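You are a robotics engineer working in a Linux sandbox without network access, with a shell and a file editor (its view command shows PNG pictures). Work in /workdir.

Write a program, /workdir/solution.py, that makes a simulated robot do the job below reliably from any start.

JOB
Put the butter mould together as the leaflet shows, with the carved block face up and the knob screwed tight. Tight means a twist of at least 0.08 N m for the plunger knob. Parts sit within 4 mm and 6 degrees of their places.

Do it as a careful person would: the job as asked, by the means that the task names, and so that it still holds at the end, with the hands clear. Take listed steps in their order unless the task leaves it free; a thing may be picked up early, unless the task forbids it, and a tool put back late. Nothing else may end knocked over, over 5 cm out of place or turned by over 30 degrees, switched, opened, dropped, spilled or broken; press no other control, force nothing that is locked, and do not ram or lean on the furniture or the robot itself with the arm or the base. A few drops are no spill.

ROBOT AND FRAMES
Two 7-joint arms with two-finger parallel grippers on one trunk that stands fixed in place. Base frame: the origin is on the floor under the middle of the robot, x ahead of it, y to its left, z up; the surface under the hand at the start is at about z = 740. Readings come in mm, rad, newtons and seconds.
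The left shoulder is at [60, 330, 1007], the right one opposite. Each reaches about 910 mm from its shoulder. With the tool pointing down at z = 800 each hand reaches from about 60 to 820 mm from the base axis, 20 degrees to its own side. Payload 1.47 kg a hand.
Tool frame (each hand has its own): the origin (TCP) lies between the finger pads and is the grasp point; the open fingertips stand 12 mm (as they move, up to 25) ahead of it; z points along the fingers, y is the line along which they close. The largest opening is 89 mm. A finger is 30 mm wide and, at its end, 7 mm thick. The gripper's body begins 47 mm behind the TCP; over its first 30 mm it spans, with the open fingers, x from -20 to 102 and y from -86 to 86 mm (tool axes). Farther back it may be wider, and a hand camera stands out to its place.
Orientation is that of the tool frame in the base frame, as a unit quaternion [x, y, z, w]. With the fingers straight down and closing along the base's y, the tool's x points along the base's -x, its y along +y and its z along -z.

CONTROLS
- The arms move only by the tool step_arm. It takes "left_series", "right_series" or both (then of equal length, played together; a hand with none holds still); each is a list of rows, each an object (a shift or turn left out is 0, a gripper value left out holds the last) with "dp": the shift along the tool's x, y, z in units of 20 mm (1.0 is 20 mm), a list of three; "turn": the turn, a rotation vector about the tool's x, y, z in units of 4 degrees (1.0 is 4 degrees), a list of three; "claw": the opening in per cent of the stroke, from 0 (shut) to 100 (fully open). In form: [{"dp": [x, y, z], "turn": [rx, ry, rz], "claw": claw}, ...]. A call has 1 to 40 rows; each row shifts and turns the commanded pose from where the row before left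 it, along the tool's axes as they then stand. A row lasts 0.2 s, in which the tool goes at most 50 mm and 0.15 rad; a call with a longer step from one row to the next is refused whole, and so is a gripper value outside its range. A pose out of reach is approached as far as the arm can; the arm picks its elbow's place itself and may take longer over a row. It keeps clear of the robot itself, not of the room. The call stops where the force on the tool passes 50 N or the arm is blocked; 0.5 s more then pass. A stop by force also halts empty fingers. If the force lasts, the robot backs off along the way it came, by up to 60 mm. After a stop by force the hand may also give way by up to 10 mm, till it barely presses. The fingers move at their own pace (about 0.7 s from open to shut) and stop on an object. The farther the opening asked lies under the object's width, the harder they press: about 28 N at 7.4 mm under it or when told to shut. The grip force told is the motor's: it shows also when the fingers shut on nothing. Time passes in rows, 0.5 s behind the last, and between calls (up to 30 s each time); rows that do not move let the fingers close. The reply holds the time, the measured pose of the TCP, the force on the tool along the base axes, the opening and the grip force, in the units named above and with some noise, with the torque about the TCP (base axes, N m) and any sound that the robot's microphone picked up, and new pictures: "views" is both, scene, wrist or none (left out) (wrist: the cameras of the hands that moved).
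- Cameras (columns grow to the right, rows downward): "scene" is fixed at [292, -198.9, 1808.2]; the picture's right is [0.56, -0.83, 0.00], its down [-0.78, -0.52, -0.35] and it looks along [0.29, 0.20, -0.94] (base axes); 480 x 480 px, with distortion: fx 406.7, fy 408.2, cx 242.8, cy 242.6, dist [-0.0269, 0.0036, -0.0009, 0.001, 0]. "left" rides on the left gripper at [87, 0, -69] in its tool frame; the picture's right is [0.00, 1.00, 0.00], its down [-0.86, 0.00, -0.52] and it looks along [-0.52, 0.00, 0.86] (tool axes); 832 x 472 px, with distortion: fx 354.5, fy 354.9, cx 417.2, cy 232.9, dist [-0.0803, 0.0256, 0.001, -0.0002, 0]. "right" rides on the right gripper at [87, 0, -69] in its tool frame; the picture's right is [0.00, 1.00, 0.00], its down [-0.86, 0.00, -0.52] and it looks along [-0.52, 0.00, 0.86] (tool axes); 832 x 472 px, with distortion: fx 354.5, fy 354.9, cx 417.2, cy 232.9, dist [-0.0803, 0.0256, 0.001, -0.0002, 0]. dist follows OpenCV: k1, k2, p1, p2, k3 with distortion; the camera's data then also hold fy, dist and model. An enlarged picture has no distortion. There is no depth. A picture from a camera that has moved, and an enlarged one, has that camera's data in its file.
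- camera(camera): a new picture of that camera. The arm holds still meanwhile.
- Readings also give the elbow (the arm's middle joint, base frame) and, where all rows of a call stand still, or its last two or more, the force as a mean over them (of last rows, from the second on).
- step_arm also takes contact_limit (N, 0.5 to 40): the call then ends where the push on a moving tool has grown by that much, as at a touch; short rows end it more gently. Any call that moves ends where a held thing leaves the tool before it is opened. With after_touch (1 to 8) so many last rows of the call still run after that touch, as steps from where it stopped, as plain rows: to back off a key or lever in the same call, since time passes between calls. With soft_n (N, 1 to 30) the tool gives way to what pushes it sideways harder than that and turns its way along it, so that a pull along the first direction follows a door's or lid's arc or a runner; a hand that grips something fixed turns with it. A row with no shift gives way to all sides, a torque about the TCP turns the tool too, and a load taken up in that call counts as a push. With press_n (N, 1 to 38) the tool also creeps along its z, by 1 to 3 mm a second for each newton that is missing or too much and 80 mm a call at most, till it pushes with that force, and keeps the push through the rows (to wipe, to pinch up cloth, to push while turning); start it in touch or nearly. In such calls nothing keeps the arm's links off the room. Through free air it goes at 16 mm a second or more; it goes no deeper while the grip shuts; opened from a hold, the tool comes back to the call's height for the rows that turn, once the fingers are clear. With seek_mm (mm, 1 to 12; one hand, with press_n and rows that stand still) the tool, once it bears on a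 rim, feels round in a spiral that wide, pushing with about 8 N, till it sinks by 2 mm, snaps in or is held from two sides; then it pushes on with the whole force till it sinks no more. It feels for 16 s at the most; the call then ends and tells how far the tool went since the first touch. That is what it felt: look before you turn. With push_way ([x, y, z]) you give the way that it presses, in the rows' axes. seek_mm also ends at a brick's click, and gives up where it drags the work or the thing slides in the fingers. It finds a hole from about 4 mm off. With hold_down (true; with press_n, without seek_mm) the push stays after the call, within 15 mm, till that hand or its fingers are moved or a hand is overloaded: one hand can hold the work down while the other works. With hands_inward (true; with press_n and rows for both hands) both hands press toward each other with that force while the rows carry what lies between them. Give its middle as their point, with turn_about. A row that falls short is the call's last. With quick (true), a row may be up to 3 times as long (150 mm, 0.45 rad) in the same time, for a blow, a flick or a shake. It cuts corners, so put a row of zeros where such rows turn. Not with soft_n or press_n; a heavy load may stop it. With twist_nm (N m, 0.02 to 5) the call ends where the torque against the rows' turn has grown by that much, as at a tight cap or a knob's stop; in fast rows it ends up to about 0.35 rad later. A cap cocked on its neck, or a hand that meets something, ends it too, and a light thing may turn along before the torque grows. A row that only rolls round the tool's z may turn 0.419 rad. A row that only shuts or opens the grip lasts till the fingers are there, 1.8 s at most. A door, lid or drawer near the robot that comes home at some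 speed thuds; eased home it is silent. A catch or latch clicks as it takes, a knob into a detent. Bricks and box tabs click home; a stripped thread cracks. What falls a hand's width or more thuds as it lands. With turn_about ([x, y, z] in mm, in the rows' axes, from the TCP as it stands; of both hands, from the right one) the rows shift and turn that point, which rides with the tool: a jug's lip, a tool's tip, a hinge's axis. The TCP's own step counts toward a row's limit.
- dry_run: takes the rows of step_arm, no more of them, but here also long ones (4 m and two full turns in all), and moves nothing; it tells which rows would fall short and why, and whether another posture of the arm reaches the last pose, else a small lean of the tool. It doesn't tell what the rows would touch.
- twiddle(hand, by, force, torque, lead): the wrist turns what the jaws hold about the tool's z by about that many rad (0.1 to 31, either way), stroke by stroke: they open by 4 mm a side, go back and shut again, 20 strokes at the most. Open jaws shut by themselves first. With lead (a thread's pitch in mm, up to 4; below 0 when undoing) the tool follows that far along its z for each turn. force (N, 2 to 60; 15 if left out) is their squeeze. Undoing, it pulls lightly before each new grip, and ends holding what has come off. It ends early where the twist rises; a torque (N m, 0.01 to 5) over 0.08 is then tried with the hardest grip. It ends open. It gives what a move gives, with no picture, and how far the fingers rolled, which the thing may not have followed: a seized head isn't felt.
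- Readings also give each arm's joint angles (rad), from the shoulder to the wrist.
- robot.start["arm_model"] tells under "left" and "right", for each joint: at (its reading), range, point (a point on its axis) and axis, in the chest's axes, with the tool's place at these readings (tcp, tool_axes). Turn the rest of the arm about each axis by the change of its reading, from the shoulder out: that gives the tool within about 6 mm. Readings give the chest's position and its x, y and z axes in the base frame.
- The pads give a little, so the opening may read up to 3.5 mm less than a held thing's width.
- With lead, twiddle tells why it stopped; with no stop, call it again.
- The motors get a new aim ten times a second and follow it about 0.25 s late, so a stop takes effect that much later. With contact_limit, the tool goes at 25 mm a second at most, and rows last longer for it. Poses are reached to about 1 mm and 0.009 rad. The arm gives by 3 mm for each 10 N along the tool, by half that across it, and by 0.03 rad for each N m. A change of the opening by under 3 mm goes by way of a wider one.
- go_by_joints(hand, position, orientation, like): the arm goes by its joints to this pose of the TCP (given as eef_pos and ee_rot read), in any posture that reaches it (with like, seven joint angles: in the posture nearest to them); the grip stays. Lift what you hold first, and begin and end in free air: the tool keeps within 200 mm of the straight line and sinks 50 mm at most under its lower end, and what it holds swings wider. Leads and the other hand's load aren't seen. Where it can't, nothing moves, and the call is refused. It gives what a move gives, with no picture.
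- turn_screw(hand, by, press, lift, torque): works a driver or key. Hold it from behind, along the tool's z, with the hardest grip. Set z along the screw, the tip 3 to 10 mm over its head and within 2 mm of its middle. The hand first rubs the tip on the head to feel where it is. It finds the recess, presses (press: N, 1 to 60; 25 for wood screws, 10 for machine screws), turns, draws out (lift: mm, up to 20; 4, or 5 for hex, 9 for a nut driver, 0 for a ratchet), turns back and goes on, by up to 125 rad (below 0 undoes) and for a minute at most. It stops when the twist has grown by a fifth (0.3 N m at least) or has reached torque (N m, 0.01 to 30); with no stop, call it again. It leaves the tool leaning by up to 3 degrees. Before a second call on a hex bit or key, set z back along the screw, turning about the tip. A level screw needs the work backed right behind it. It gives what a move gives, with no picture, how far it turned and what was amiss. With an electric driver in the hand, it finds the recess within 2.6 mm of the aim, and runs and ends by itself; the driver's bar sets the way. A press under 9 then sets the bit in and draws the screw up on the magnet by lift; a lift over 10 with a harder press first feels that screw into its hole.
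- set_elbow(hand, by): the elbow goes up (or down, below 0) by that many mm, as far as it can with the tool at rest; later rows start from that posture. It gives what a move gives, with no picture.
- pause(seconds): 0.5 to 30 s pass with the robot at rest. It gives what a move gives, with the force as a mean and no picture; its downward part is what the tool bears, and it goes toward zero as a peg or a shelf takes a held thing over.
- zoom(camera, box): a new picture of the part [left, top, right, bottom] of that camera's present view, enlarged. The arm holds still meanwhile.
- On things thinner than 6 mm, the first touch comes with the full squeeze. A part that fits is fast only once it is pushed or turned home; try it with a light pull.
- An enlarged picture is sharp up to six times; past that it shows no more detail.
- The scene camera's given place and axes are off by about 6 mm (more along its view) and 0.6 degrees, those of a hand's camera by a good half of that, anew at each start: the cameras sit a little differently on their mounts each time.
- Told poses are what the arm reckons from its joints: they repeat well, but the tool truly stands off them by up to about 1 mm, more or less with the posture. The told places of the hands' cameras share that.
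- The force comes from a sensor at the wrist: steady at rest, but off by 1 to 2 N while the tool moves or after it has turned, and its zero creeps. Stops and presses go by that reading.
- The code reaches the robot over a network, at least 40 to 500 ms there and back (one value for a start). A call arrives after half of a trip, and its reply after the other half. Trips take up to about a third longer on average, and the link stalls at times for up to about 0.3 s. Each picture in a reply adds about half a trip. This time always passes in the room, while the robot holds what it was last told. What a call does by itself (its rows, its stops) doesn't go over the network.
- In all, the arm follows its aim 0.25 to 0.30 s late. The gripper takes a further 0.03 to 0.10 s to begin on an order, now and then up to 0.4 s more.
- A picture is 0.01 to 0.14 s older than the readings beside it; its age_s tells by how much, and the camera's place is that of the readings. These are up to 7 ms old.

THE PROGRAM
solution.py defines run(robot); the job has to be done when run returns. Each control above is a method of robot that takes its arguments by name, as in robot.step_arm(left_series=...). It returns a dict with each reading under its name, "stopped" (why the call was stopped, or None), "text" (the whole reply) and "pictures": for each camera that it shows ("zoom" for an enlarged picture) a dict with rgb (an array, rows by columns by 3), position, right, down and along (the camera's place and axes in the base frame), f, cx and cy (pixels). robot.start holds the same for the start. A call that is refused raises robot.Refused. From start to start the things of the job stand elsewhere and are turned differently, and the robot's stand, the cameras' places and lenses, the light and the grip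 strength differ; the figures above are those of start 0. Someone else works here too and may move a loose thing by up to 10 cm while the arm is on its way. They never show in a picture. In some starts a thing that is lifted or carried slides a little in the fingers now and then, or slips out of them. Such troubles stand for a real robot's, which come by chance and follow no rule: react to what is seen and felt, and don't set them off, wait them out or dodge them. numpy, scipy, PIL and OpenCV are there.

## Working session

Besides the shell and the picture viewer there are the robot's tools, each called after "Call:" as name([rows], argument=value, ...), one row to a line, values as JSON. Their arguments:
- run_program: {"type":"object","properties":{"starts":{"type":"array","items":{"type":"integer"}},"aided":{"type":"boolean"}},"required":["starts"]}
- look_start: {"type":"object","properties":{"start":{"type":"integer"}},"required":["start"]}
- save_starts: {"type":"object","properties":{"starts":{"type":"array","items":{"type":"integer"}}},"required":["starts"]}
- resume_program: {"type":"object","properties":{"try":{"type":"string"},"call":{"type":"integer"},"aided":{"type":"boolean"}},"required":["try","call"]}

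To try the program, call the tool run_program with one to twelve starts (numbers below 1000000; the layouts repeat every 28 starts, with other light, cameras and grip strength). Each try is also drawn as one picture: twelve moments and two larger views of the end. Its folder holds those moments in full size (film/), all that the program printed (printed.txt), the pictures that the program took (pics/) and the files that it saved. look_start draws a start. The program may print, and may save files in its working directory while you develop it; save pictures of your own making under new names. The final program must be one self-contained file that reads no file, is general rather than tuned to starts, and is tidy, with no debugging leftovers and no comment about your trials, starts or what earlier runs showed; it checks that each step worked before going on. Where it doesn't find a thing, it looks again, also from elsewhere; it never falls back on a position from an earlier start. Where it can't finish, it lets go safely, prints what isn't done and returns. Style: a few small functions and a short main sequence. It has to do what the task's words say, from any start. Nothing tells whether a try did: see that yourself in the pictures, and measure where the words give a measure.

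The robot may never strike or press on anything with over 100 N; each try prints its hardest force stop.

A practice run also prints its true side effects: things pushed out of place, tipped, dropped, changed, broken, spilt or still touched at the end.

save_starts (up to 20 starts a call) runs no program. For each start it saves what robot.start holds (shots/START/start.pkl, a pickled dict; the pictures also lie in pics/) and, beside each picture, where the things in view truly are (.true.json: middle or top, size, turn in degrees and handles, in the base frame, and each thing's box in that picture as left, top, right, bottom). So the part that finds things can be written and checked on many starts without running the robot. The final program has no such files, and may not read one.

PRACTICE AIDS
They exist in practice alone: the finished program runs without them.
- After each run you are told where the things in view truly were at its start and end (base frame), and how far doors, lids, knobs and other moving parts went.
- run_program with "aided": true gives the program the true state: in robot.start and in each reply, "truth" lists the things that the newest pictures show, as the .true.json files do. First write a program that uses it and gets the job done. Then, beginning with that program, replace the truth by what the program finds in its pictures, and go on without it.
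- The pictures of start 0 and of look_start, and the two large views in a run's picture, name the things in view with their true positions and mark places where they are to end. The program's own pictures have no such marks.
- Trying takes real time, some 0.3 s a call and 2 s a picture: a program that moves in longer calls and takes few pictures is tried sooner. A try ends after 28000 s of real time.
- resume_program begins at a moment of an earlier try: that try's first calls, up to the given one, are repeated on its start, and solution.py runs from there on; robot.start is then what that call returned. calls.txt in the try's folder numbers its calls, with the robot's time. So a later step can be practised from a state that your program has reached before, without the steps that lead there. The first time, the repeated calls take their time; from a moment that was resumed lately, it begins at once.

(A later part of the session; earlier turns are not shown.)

View /workdir/v/scenes2.png

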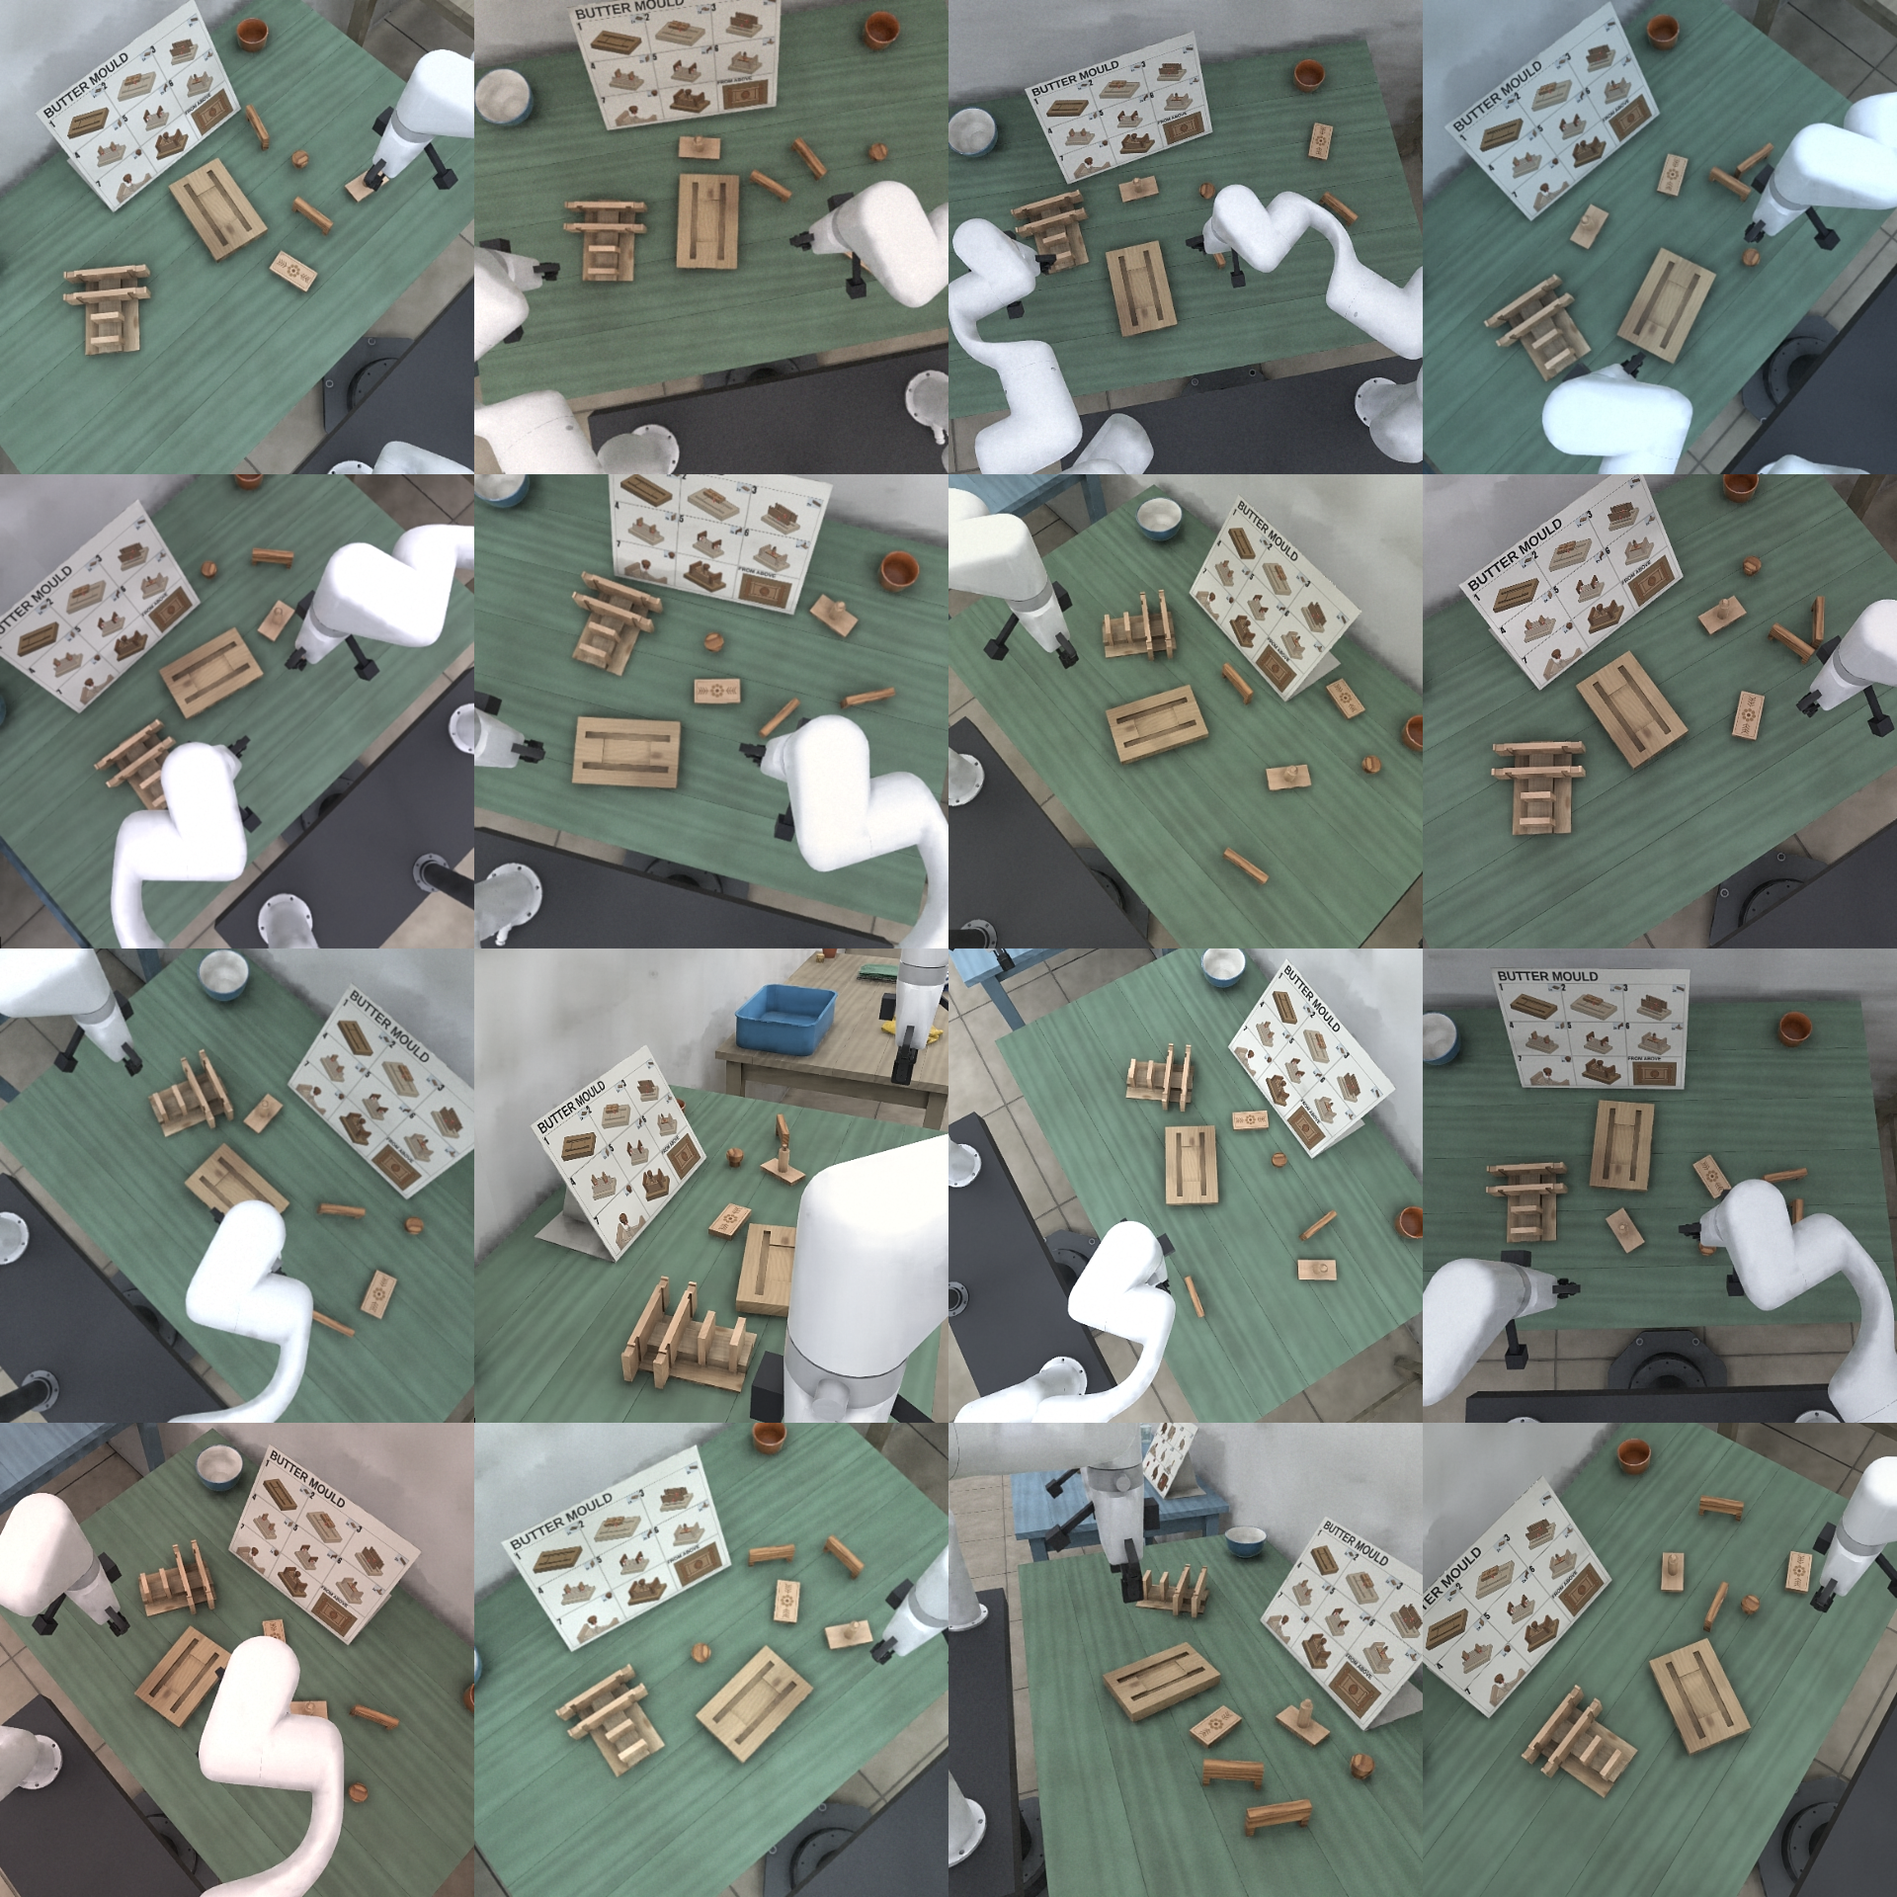

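```bash
cd /workdir; cat > base.py <<'EOF'
import numpy as np, cv2, json, pickle
from scipy.spatial.transform import Rotation as Rot

def pose(r, hand):
    return np.array(r[hand+'_eef_pos'],float), Rot.from_quat(r[hand+'_ee_rot']).as_matrix()

def down(yaw_deg, pitch_deg=0):
    R0=np.array([[-1,0,0],[0,1,0],[0,0,-1.]])
    return Rot.from_euler('z',yaw_deg,degrees=True).as_matrix()@Rot.from_euler('y',-pitch_deg,degrees=True).as_matrix()@R0

def rows_to(p0,R0,p1,R1,step=40,ang=0.14,claw=None):
    rv=Rot.from_matrix(R0.T@R1).as_rotvec()
    n=max(1,int(np.ceil(max(np.linalg.norm(p1-p0)/step,np.linalg.norm(rv)/ang))))
    rows=[];R=R0
    for i in range(n):
        row={'dp':list(map(float,R.T@(p1-p0)/n/20)),'turn':list(map(float,np.degrees(rv/n)/4))}
        if claw is not None: row['claw']=claw
        rows.append(row); R=R@Rot.from_rotvec(rv/n).as_matrix()
    return rows

class Bot:
    def __init__(s,robot): s.r=robot; s.last=dict(robot.start)
    def call(s,name,**k):
        r=getattr(s.r,name)(**k)
        s.last.update({a:b for a,b in r.items()})
        return r
    def move(s,hand,p,R,step=40,claw=None,**k):
        p0,R0=pose(s.last,hand)
        rows=rows_to(p0,R0,np.array(p,float),R,step,claw=claw)
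        while rows:
            r=s.call('step_arm',**{hand+'_series':rows[:40]},**k); rows=rows[40:]
            if r['stopped']: print('stopped',r['stopped']); break
        return r
EOF
cat > main.py <<'EOF'
def run(robot):
    b=Bot(robot)
    print(robot.start.keys())
    r=b.move('right',[560,0,1060],down(0,40),views='wrist')
    print(r['text']); print(r.keys())
    for i,box in enumerate([[200,40,640,290]]):
        r=robot.zoom(camera='right',box=box); print(r['text']); print({k:v for k,v in r['pictures']['zoom'].items() if k!='rgb'}, r['pictures']['zoom']['rgb'].shape)
    r=robot.zoom(camera='scene',box=[130,30,330,170]); print(r['pictures']['zoom']['rgb'].shape)
EOF
cat base.py main.py > solution.py
```

```text
(no output)
```

Call:
run_program(starts=[9], aided=true)

```text
start 9: the program ran to its end; ended at 3 s after 3 calls; force stops 0; side effects: none; picture: runs/003_start9/film.png
truly, at the start (base frame, mm): mould base middle [481.0, -1.0, 755.0], turned -156.0 degrees; carved block middle [569.0, -234.0, 748.0], turned -18.0 degrees; long side middle [657.0, 206.0, 776.0], turned 101.0 degrees; end piece middle [559.0, 187.0, 778.0], turned -79.0 degrees; mould yoke middle [498.0, -138.0, 769.0], turned 6.0 degrees; long side middle [706.0, 215.0, 776.0], turned 101.0 degrees; end piece middle [608.0, 197.0, 778.0], turned -79.0 degrees; mould yoke middle [682.0, -432.0, 769.0], turned 86.0 degrees; butter plunger middle [694.0, -10.0, 779.0], turned 20.0 degrees; plunger knob middle [695.0, -205.0, 759.0], turned 42.0 degrees; drying rest middle [632.0, 201.0, 752.0], turned -79.0 degrees
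truly, at the end (base frame, mm): mould base middle [481.0, -1.0, 755.0], turned -156.0 degrees; carved block middle [569.0, -234.0, 748.0], turned -18.0 degrees; long side middle [657.0, 206.0, 776.0], turned 101.0 degrees; end piece middle [559.0, 187.0, 778.0], turned -79.0 degrees; mould yoke middle [498.0, -138.0, 769.0], turned 6.0 degrees; long side middle [706.0, 215.0, 776.0], turned 101.0 degrees; end piece middle [608.0, 197.0, 778.0], turned -79.0 degrees; mould yoke middle [682.0, -432.0, 769.0], turned 86.0 degrees; butter plunger middle [694.0, -10.0, 779.0], turned 20.0 degrees; plunger knob middle [695.0, -205.0, 759.0], turned 42.0 degrees; drying rest middle [632.0, 201.0, 752.0], turned -79.0 degrees; leaflet middle [915.0, 52.0, 873.0], turned -87.0 degrees
dict_keys(['stopped', 'text', 'time_s', 'left_eef_pos', 'left_ee_rot', 'left_force', 'left_wrist_torque', 'left_grip_width', 'left_finger_force', 'left_joint angles', 'left_elbow', 'right_eef_pos', 'right_ee_rot', 'right_force', 'right_wrist_torque', 'right_grip_width', 'right_finger_force', 'right_joint angles', 'right_elbow', 'chest position', 'chest axes', 'truth', 'pictures', 'arm_model'])
time_s: 2.1
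left_eef_pos: [418.7, 198.5, 1064.7]
left_ee_rot: [-0.001, 1.0, -0.001, -0.001]
left_force: [0.1, 0.0, -0.1]
left_wrist_torque: [0.0, 0.01, 0.0]
left_grip_width: 88.8
left_finger_force: 0.0
left_joint angles: [0.665, -0.342, -0.264, 2.091, -0.086, 1.382, -2.707]
left_elbow: [29.1, 372.1, 1300.1]
right_eef_pos: [559.3, -0.1, 1059.6]
right_ee_rot: [0.0, 0.94, 0.0, 0.34]
right_force: [-0.3, 0.1, 0.1]
right_wrist_torque: [0.0, 0.01, -0.01]
right_grip_width: 88.8
right_finger_force: 0.0
right_joint angles: [1.447, 0.061, -0.775, 1.953, -0.623, 0.677, -2.056]
right_elbow: [103.1, -280.0, 1297.1]
right joints allow a turn about the tool's z of: [6.109, -0.873]
chest position: [0.1, 0.3, 1007.0]
chest axes: [[1.0, 0.0001, 0.0], [-0.0001, 1.0, 0.0001], [0.0, -0.0001, 1.0]]
dict_keys(['stopped', 'text', 'time_s', 'left_eef_pos', 'left_ee_rot', 'left_force', 'left_wrist_torque', 'left_grip_width', 'left_finger_force', 'left_joint angles', 'left_elbow', 'right_eef_pos', 'right_ee_rot', 'right_force', 'right_wrist_torque', 'right_grip_width', 'right_finger_force', 'right_joint angles', 'right_elbow', "right joints allow a turn about the tool's z of", 'chest position', 'chest axes', 'truth', 'pictures'])
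1.80 times; it has an f, cx and cy of its own
{'position': array([ 4.4910e+02, -4.0000e-01,  1.0557e+03]), 'right': array([-5.0e-04,  1.0e+00,  1.9e-03]), 'down': array([ 0.3259, -0.0016,  0.9454]), 'along': array([ 0.9454,  0.0012, -0.3259]), 'f': 638.8, 'cx': 410.2, 'cy': 366.5, 'age_s': 0.096} (474, 832, 3)
(480, 480, 3)
```

```bash
cd /workdir; ls -R runs/003_start9; cat runs/003_start9/calls.txt
```

```text
runs/003_start9:
calls.txt
film
film.png
pics
printed.txt
solution.py

runs/003_start9/film:
00_0s.png
01_0s.png
02_0s.png
03_0s.png
04_0s.png
05_0s.png
06_3s.png
07_3s.png
08_3s.png
09_3s.png
10_3s.png
11_3s.png

runs/003_start9/pics:
000_left.json
000_left.png
000_right.json
000_right.png
000_scene.json
000_scene.png
001_right.json
001_right.png
002_zoom.json
002_zoom.png
003_zoom.json
003_zoom.png
1 2.1 s step_arm
2 2.4 s zoom
3 2.8 s zoom
```

View /workdir/runs/003_start9/film.png

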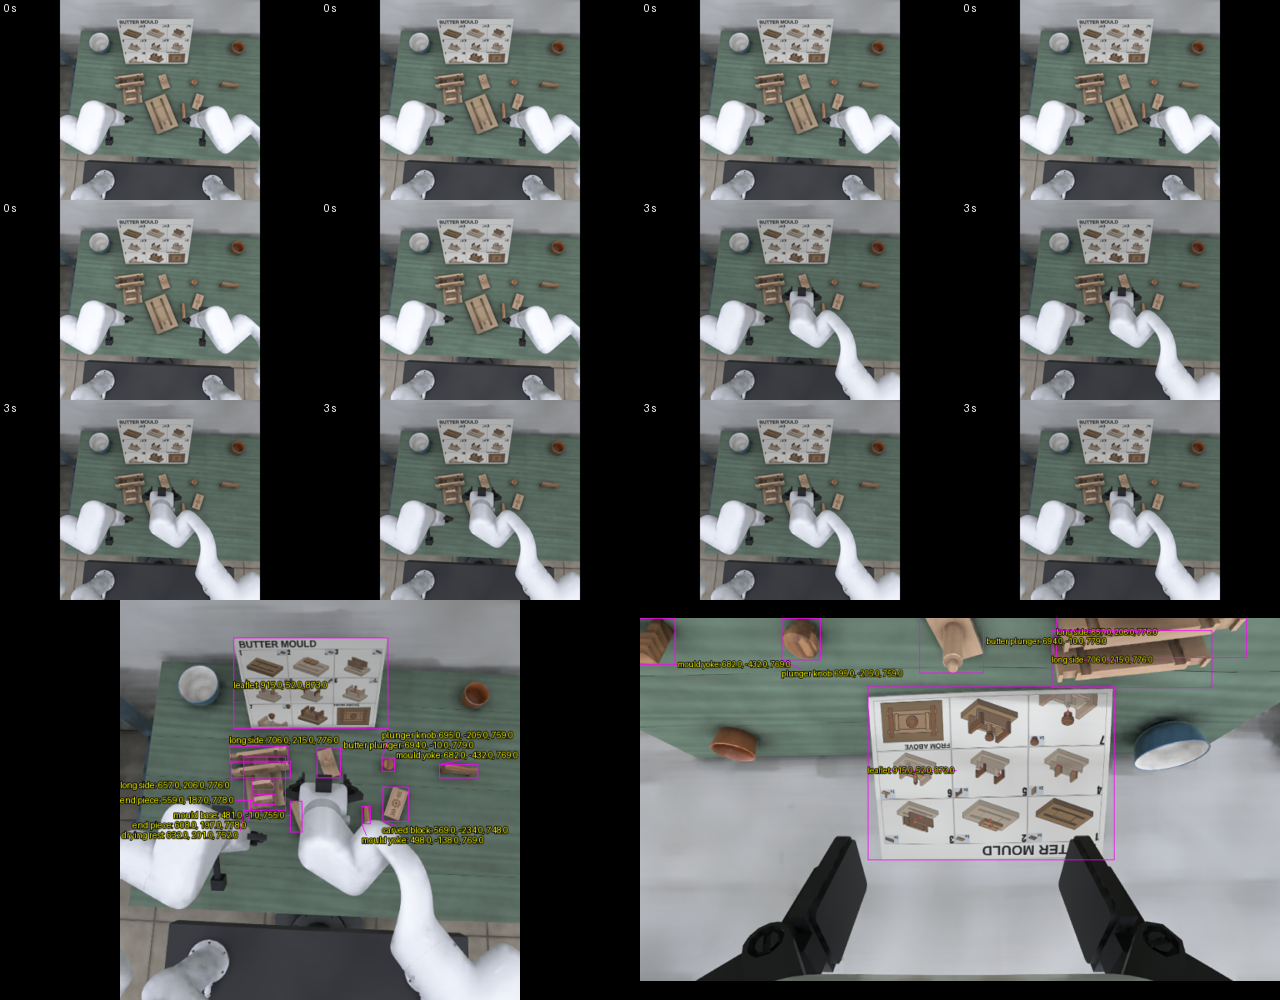

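```bash
cd /workdir; cat > main.py <<'EOF'
def run(robot):
    b=Bot(robot)
    r=b.move('right',[560,0,1060],down(0,40),views='wrist')
    n=0
    for y0,y1 in [(215,300),(160,240),(95,180)]:
        for x0,x1 in [(490,620),(390,520),(295,425)]:
            r=robot.zoom(camera='right',box=[x0,y0,x1,y1])
            cv2.imwrite(f'leaf{n}.png',r['pictures']['zoom']['rgb'][::-1,::-1,::-1]); n+=1
EOF
cat base.py main.py > solution.py
```

```text
(no output)
```

Call:
run_program(starts=[9], aided=true)

```text
start 9: the program ran to its end; ended at 5 s after 10 calls; force stops 0; side effects: none; picture: runs/004_start9/film.png
truly, at the start (base frame, mm): mould base middle [481.0, -1.0, 755.0], turned -156.0 degrees; carved block middle [569.0, -234.0, 748.0], turned -18.0 degrees; long side middle [657.0, 206.0, 776.0], turned 101.0 degrees; end piece middle [559.0, 187.0, 778.0], turned -79.0 degrees; mould yoke middle [498.0, -138.0, 769.0], turned 6.0 degrees; long side middle [706.0, 215.0, 776.0], turned 101.0 degrees; end piece middle [608.0, 197.0, 778.0], turned -79.0 degrees; mould yoke middle [682.0, -432.0, 769.0], turned 86.0 degrees; butter plunger middle [694.0, -10.0, 779.0], turned 20.0 degrees; plunger knob middle [695.0, -205.0, 759.0], turned 42.0 degrees; drying rest middle [632.0, 201.0, 752.0], turned -79.0 degrees
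truly, at the end (base frame, mm): mould base middle [481.0, -1.0, 755.0], turned -156.0 degrees; carved block middle [569.0, -234.0, 748.0], turned -18.0 degrees; long side middle [657.0, 206.0, 776.0], turned 101.0 degrees; end piece middle [559.0, 187.0, 778.0], turned -79.0 degrees; mould yoke middle [498.0, -138.0, 769.0], turned 6.0 degrees; long side middle [706.0, 215.0, 776.0], turned 101.0 degrees; end piece middle [608.0, 197.0, 778.0], turned -79.0 degrees; mould yoke middle [682.0, -432.0, 769.0], turned 86.0 degrees; butter plunger middle [694.0, -10.0, 779.0], turned 20.0 degrees; plunger knob middle [695.0, -205.0, 759.0], turned 42.0 degrees; drying rest middle [632.0, 201.0, 752.0], turned -79.0 degrees; leaflet middle [915.0, 52.0, 873.0], turned -87.0 degrees
```

```bash
cd /workdir; ls runs/004_start9 .; python3 -c "
import cv2,numpy as np
I=[cv2.imread(f'runs/004_start9/leaf{i}.png') for i in range(9)]
print([i.shape for i in I])
h=min(i.shape[0] for i in I)
I=[cv2.resize(i,(660,430),interpolation=cv2.INTER_AREA) for i in I]
cv2.imwrite('v/leaf.png',np.vstack([np.hstack(I[k:k+3]) for k in (0,3,6)]))
"
```

```text
.:
base.py
main.py
pics
runs
shots
solution.py
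start0
v

runs/004_start9:
calls.txt
film
film.png
leaf0.png
leaf1.png
leaf2.png
leaf3.png
leaf4.png
leaf5.png
leaf6.png
leaf7.png
leaf8.png
pics
printed.txt
solution.py
[(474, 832, 3), (474, 832, 3), (474, 832, 3), (474, 832, 3), (474, 832, 3), (474, 832, 3), (474, 832, 3), (474, 832, 3), (474, 832, 3)]
```

View /workdir/v/leaf.png

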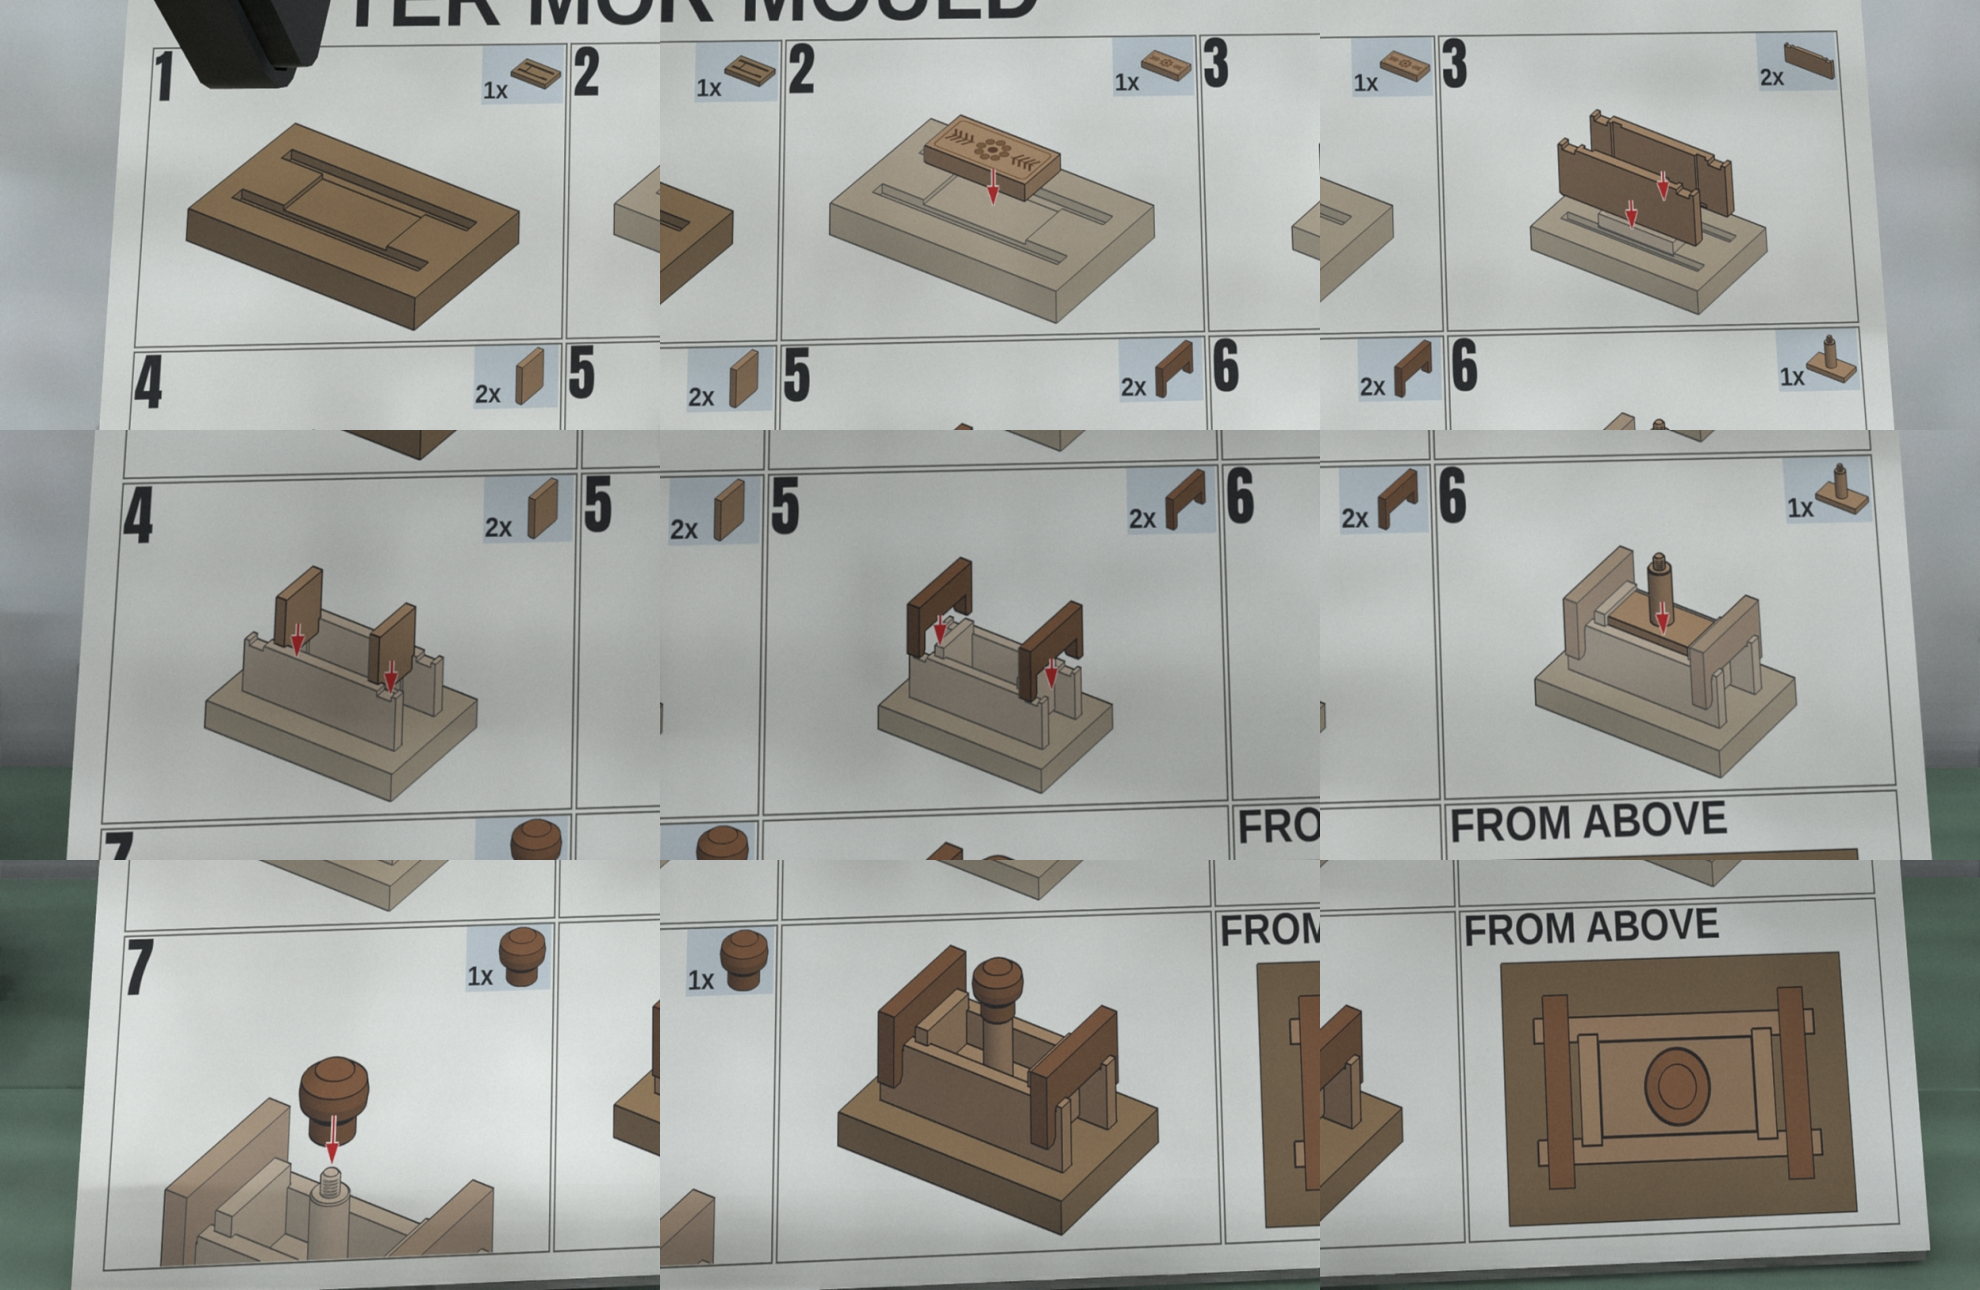

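```bash
cd /workdir; cat >> base.py <<'EOF'

CAM_T=np.array([87,0,-69.]); CAM_A=np.array([-0.5165,0,0.8563])
def look_pose(target,dist,yaw,tilt):
    """camera at dist from target, looking 'tilt' degrees from vertical towards heading yaw"""
    R=down(yaw,tilt-31.1)
    c=np.array(target,float)-dist*(R@CAM_A)
    return c-R@CAM_T,R
def project(cam,P):
    d=np.atleast_2d(P)-np.array(cam['position'])
    z=d@np.array(cam['along']); x=d@np.array(cam['right'])/z; y=d@np.array(cam['down'])/z
    if cam.get('dist') is not None:
        k1,k2,p1,p2,k3=cam['dist']; r2=x*x+y*y; g=1+k1*r2+k2*r2*r2+k3*r2**3
        x,y=x*g+2*p1*x*y+p2*(r2+2*x*x),y*g+p1*(r2+2*y*y)+2*p2*x*y
    return np.c_[cam['f']*x+cam['cx'],cam.get('fy',cam['f'])*y+cam['cy']]
def things(r,name): return [t for t in r['truth'] if t['name']==name]
EOF
cat > main.py <<'EOF'
def run(robot):
    b=Bot(robot)
    T=robot.start['truth']
    print(type(T), T)
    if isinstance(T,dict): T=T['things']
    S={'truth':T}
    out=[]
    def shot(hand,name,c,dist,yaw,tilt,half):
        p,R=look_pose(c,dist,yaw,tilt)
        r=b.move(hand,p,R)
        print(name,p.round(),r[hand+'_eef_pos'],r[hand+'_joint angles'],r['stopped'])
        robot.pause(seconds=0.5)
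        cam=robot.camera(camera=hand)['pictures'][hand]
        u,v=project(cam,c)[0]; w=half*354/dist
        z=robot.zoom(camera=hand,box=[int(u-w),int(v-w*.567),int(u+w),int(v+w*.567)])['pictures']['zoom']
        out.append((name,cam,z)); cv2.imwrite(f'c{len(out)-1:02d}_{name}.png',z['rgb'][:,:,::-1])
    b.move('left',[400,450,1050],down(0))
    t=things(S,'mould base')[0]
    y=(t['yaw']+90)%180-90
    shot('right','base',t['centre'],260,y+90,0,135)
    shot('right','base',t['centre'],260,y+90,35,135)
    shot('right','base',t['centre'],260,y,35,135)
    t=things(S,'mould yoke')[1]
    shot('right','yoke',t['centre'],260,0,0,70)
    shot('right','yoke',t['centre'],260,0,65,70)
    shot('right','yoke',t['centre'],260,50,55,70)
    t=things(S,'plunger knob')[0]
    shot('right','knob',t['centre'],260,0,0,60)
    shot('right','knob',t['centre'],260,0,60,60)
    t=things(S,'butter plunger')[0]
    shot('right','plunger',t['centre'],270,0,0,90)
    shot('right','plunger',t['centre'],270,20,60,90)
    t=things(S,'carved block')[0]
    shot('right','block',t['centre'],260,70,0,70)
    shot('right','block',t['centre'],260,30,50,70)
    b.move('right',[400,-350,1050],down(0))
    t=things(S,'long side')[0]
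    shot('left','side',t['centre'],270,11,0,120)
    shot('left','side',t['centre'],270,11,35,120)
    shot('left','side',t['centre'],270,11,-15,120)
    shot('left','side',t['centre'],290,-79,40,140)
    t=things(S,'end piece')[0]
    shot('left','end',t['centre'],270,11,0,120)
    shot('left','end',t['centre'],270,11,50,120)
    shot('left','end',t['centre'],270,-79,55,120)
    pickle.dump(out,open('shots.pkl','wb'))
EOF
cat base.py main.py > solution.py
```

```text
(no output)
```

Call:
run_program(starts=[9], aided=true)

```text
start 9: the program ran to its end; ended at 83 s after 78 calls; force stops 0; side effects: none; picture: runs/005_start9/film.png
truly, at the start (base frame, mm): mould base middle [481.0, -1.0, 755.0], turned -156.0 degrees; carved block middle [569.0, -234.0, 748.0], turned -18.0 degrees; long side middle [657.0, 206.0, 776.0], turned 101.0 degrees; end piece middle [559.0, 187.0, 778.0], turned -79.0 degrees; mould yoke middle [498.0, -138.0, 769.0], turned 6.0 degrees; long side middle [706.0, 215.0, 776.0], turned 101.0 degrees; end piece middle [608.0, 197.0, 778.0], turned -79.0 degrees; mould yoke middle [682.0, -432.0, 769.0], turned 86.0 degrees; butter plunger middle [694.0, -10.0, 779.0], turned 20.0 degrees; plunger knob middle [695.0, -205.0, 759.0], turned 42.0 degrees; drying rest middle [632.0, 201.0, 752.0], turned -79.0 degrees
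truly, at the end (base frame, mm): mould base middle [481.0, -1.0, 755.0], turned -156.0 degrees; carved block middle [569.0, -234.0, 748.0], turned -18.0 degrees; long side middle [657.0, 206.0, 776.0], turned 101.0 degrees; end piece middle [559.0, 187.0, 778.0], turned -79.0 degrees; mould yoke middle [498.0, -138.0, 769.0], turned 6.0 degrees; long side middle [706.0, 215.0, 776.0], turned 101.0 degrees; end piece middle [608.0, 197.0, 778.0], turned -79.0 degrees; mould yoke middle [682.0, -432.0, 769.0], turned 86.0 degrees; butter plunger middle [694.0, -10.0, 779.0], turned 20.0 degrees; plunger knob middle [695.0, -205.0, 759.0], turned 42.0 degrees; drying rest middle [632.0, 201.0, 752.0], turned -79.0 degrees
], 'size': [103.0, 16.0, 58.0], 'yaw': 86.0, 'tilt': 0, 'foot_top_z': [740.0, 798.0]}, {'name': 'butter plunger', 'centre': [694.0, -10.0, 779.0], 'size': [98.0, 50.0, 79.0], 'yaw': 20.0, 'tilt': 0, 'foot_top_z': [740.0, 819.0]}, {'name': 'plunger knob', 'centre': [695.0, -205.0, 759.0], 'size': [42.0, 42.0, 39.0], 'yaw': 42.0, 'tilt': 0, 'foot_top_z': [740.0, 779.0]}, {'name': 'drying rest', 'centre': [632.0, 201.0, 752.0], 'size': [120.0, 190.0, 24.0], 'yaw': -79.0, 'tilt': 0, 'foot_top_z': [740.0, 764.0]}]
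base [465.  35. 911.] [452.9, -23.4, 937.7] [3.06, -1.468, -1.185, 1.599, -1.539, 2.372, -3.063] None
base [504. -54. 905.] [452.8, -23.8, 938.1] [3.06, -1.487, -1.164, 1.606, -1.555, 2.384, -3.061] None
base [428. -24. 905.] [427.8, -24.7, 904.0] [2.681, -1.656, -1.152, 2.051, -1.513, 1.962, -1.988] None
yoke [ 721. -432.  925.] [655.3, -343.2, 921.5] [2.957, -1.332, -1.365, 0.335, -1.616, 2.269, -3.044] None
yoke [ 557. -432.  870.] [557.5, -432.2, 869.7] [1.403, -1.778, -1.412, 2.431, -1.957, 1.367, -2.478] None
yoke [ 614. -513.  890.] [583.2, -468.2, 878.6] [1.449, -1.653, -1.405, 2.171, -1.609, 1.243, -3.06] None
knob [ 734. -205.  915.] [691.8, -272.6, 904.2] [2.972, -1.302, -1.681, 0.463, -1.251, 2.019, -2.918] None
knob [ 579. -205.  871.] [580.0, -206.5, 870.3] [2.019, -1.218, -1.506, 2.265, -1.751, 1.208, -1.881] None
plunger [733. -10. 945.] [671.5, -87.6, 914.8] [3.068, -1.255, -1.677, 0.777, -1.192, 1.82, -2.417] None
plunger [577. -53. 896.] [577.2, -53.0, 896.2] [2.391, -1.199, -1.529, 2.066, -1.672, 1.162, -2.061] None
block [ 582. -197.  904.] [581.6, -158.5, 900.8] [2.686, -1.461, -1.286, 1.515, -1.545, 2.122, -3.061] None
block [ 487. -281.  878.] [486.1, -280.6, 878.6] [1.669, -1.682, -1.283, 2.473, -1.566, 1.548, -2.676] None
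side [695. 213. 942.] [638.5, 256.8, 961.3] [3.044, -1.134, -2.222, 0.401, -0.627, 2.142, -2.693] None
side [595. 194. 934.] [594.8, 194.6, 934.3] [2.306, -0.93, -1.607, 1.756, -1.005, 1.401, -2.077] None
side [736. 221. 926.] [660.7, 206.0, 930.8] [2.983, -1.189, -1.908, 0.592, -0.873, 1.984, -2.494] None
side [640. 294. 943.] [649.5, 252.9, 938.2] [2.539, -1.429, -1.239, 1.248, -1.419, 1.998, -3.061] None
end [597. 194. 944.] [598.0, 194.3, 943.6] [2.871, -1.363, -1.347, 0.747, -1.154, 2.264, -2.231] None
end [459. 168. 914.] [457.6, 168.2, 915.2] [2.161, -1.527, -1.154, 2.403, -1.562, 1.831, -1.559] None
end [537. 299. 905.] [512.7, 257.0, 907.9] [1.805, -1.787, -1.203, 2.321, -1.496, 1.593, -3.061] None
```

```bash
cd /workdir; cat > sheet.py <<'EOF'
import sys,cv2,numpy as np
def sheet(files,out,cols=3,w=660,label=True):
    I=[]
    for f in files:
        i=cv2.imread(f) if isinstance(f,str) else f
        h=int(round(i.shape[0]*w/i.shape[1])); i=cv2.resize(i,(w,h),interpolation=cv2.INTER_AREA)
        if label and isinstance(f,str): cv2.putText(i,f.split('/')[-1],(5,15),0,0.5,(0,255,255),1)
        I.append(i)
    H=max(i.shape[0] for i in I)
    I=[np.vstack([i,np.zeros((H-i.shape[0],w,3),np.uint8)]) for i in I]
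    while len(I)%cols: I.append(np.zeros_like(I[0]))
    cv2.imwrite(out,np.vstack([np.hstack(I[k:k+cols]) for k in range(0,len(I),cols)]))
if __name__=='__main__':
    sheet(sys.argv[4:],sys.argv[1],int(sys.argv[2]),int(sys.argv[3]))
EOF
python3 sheet.py v/a.png 3 660 runs/005_start9/c0*.png runs/005_start9/c1[01]*.png;python3 sheet.py v/b.png 2 832 runs/005_start9/c1[2-9]*.png
```

```text
(no output)
```

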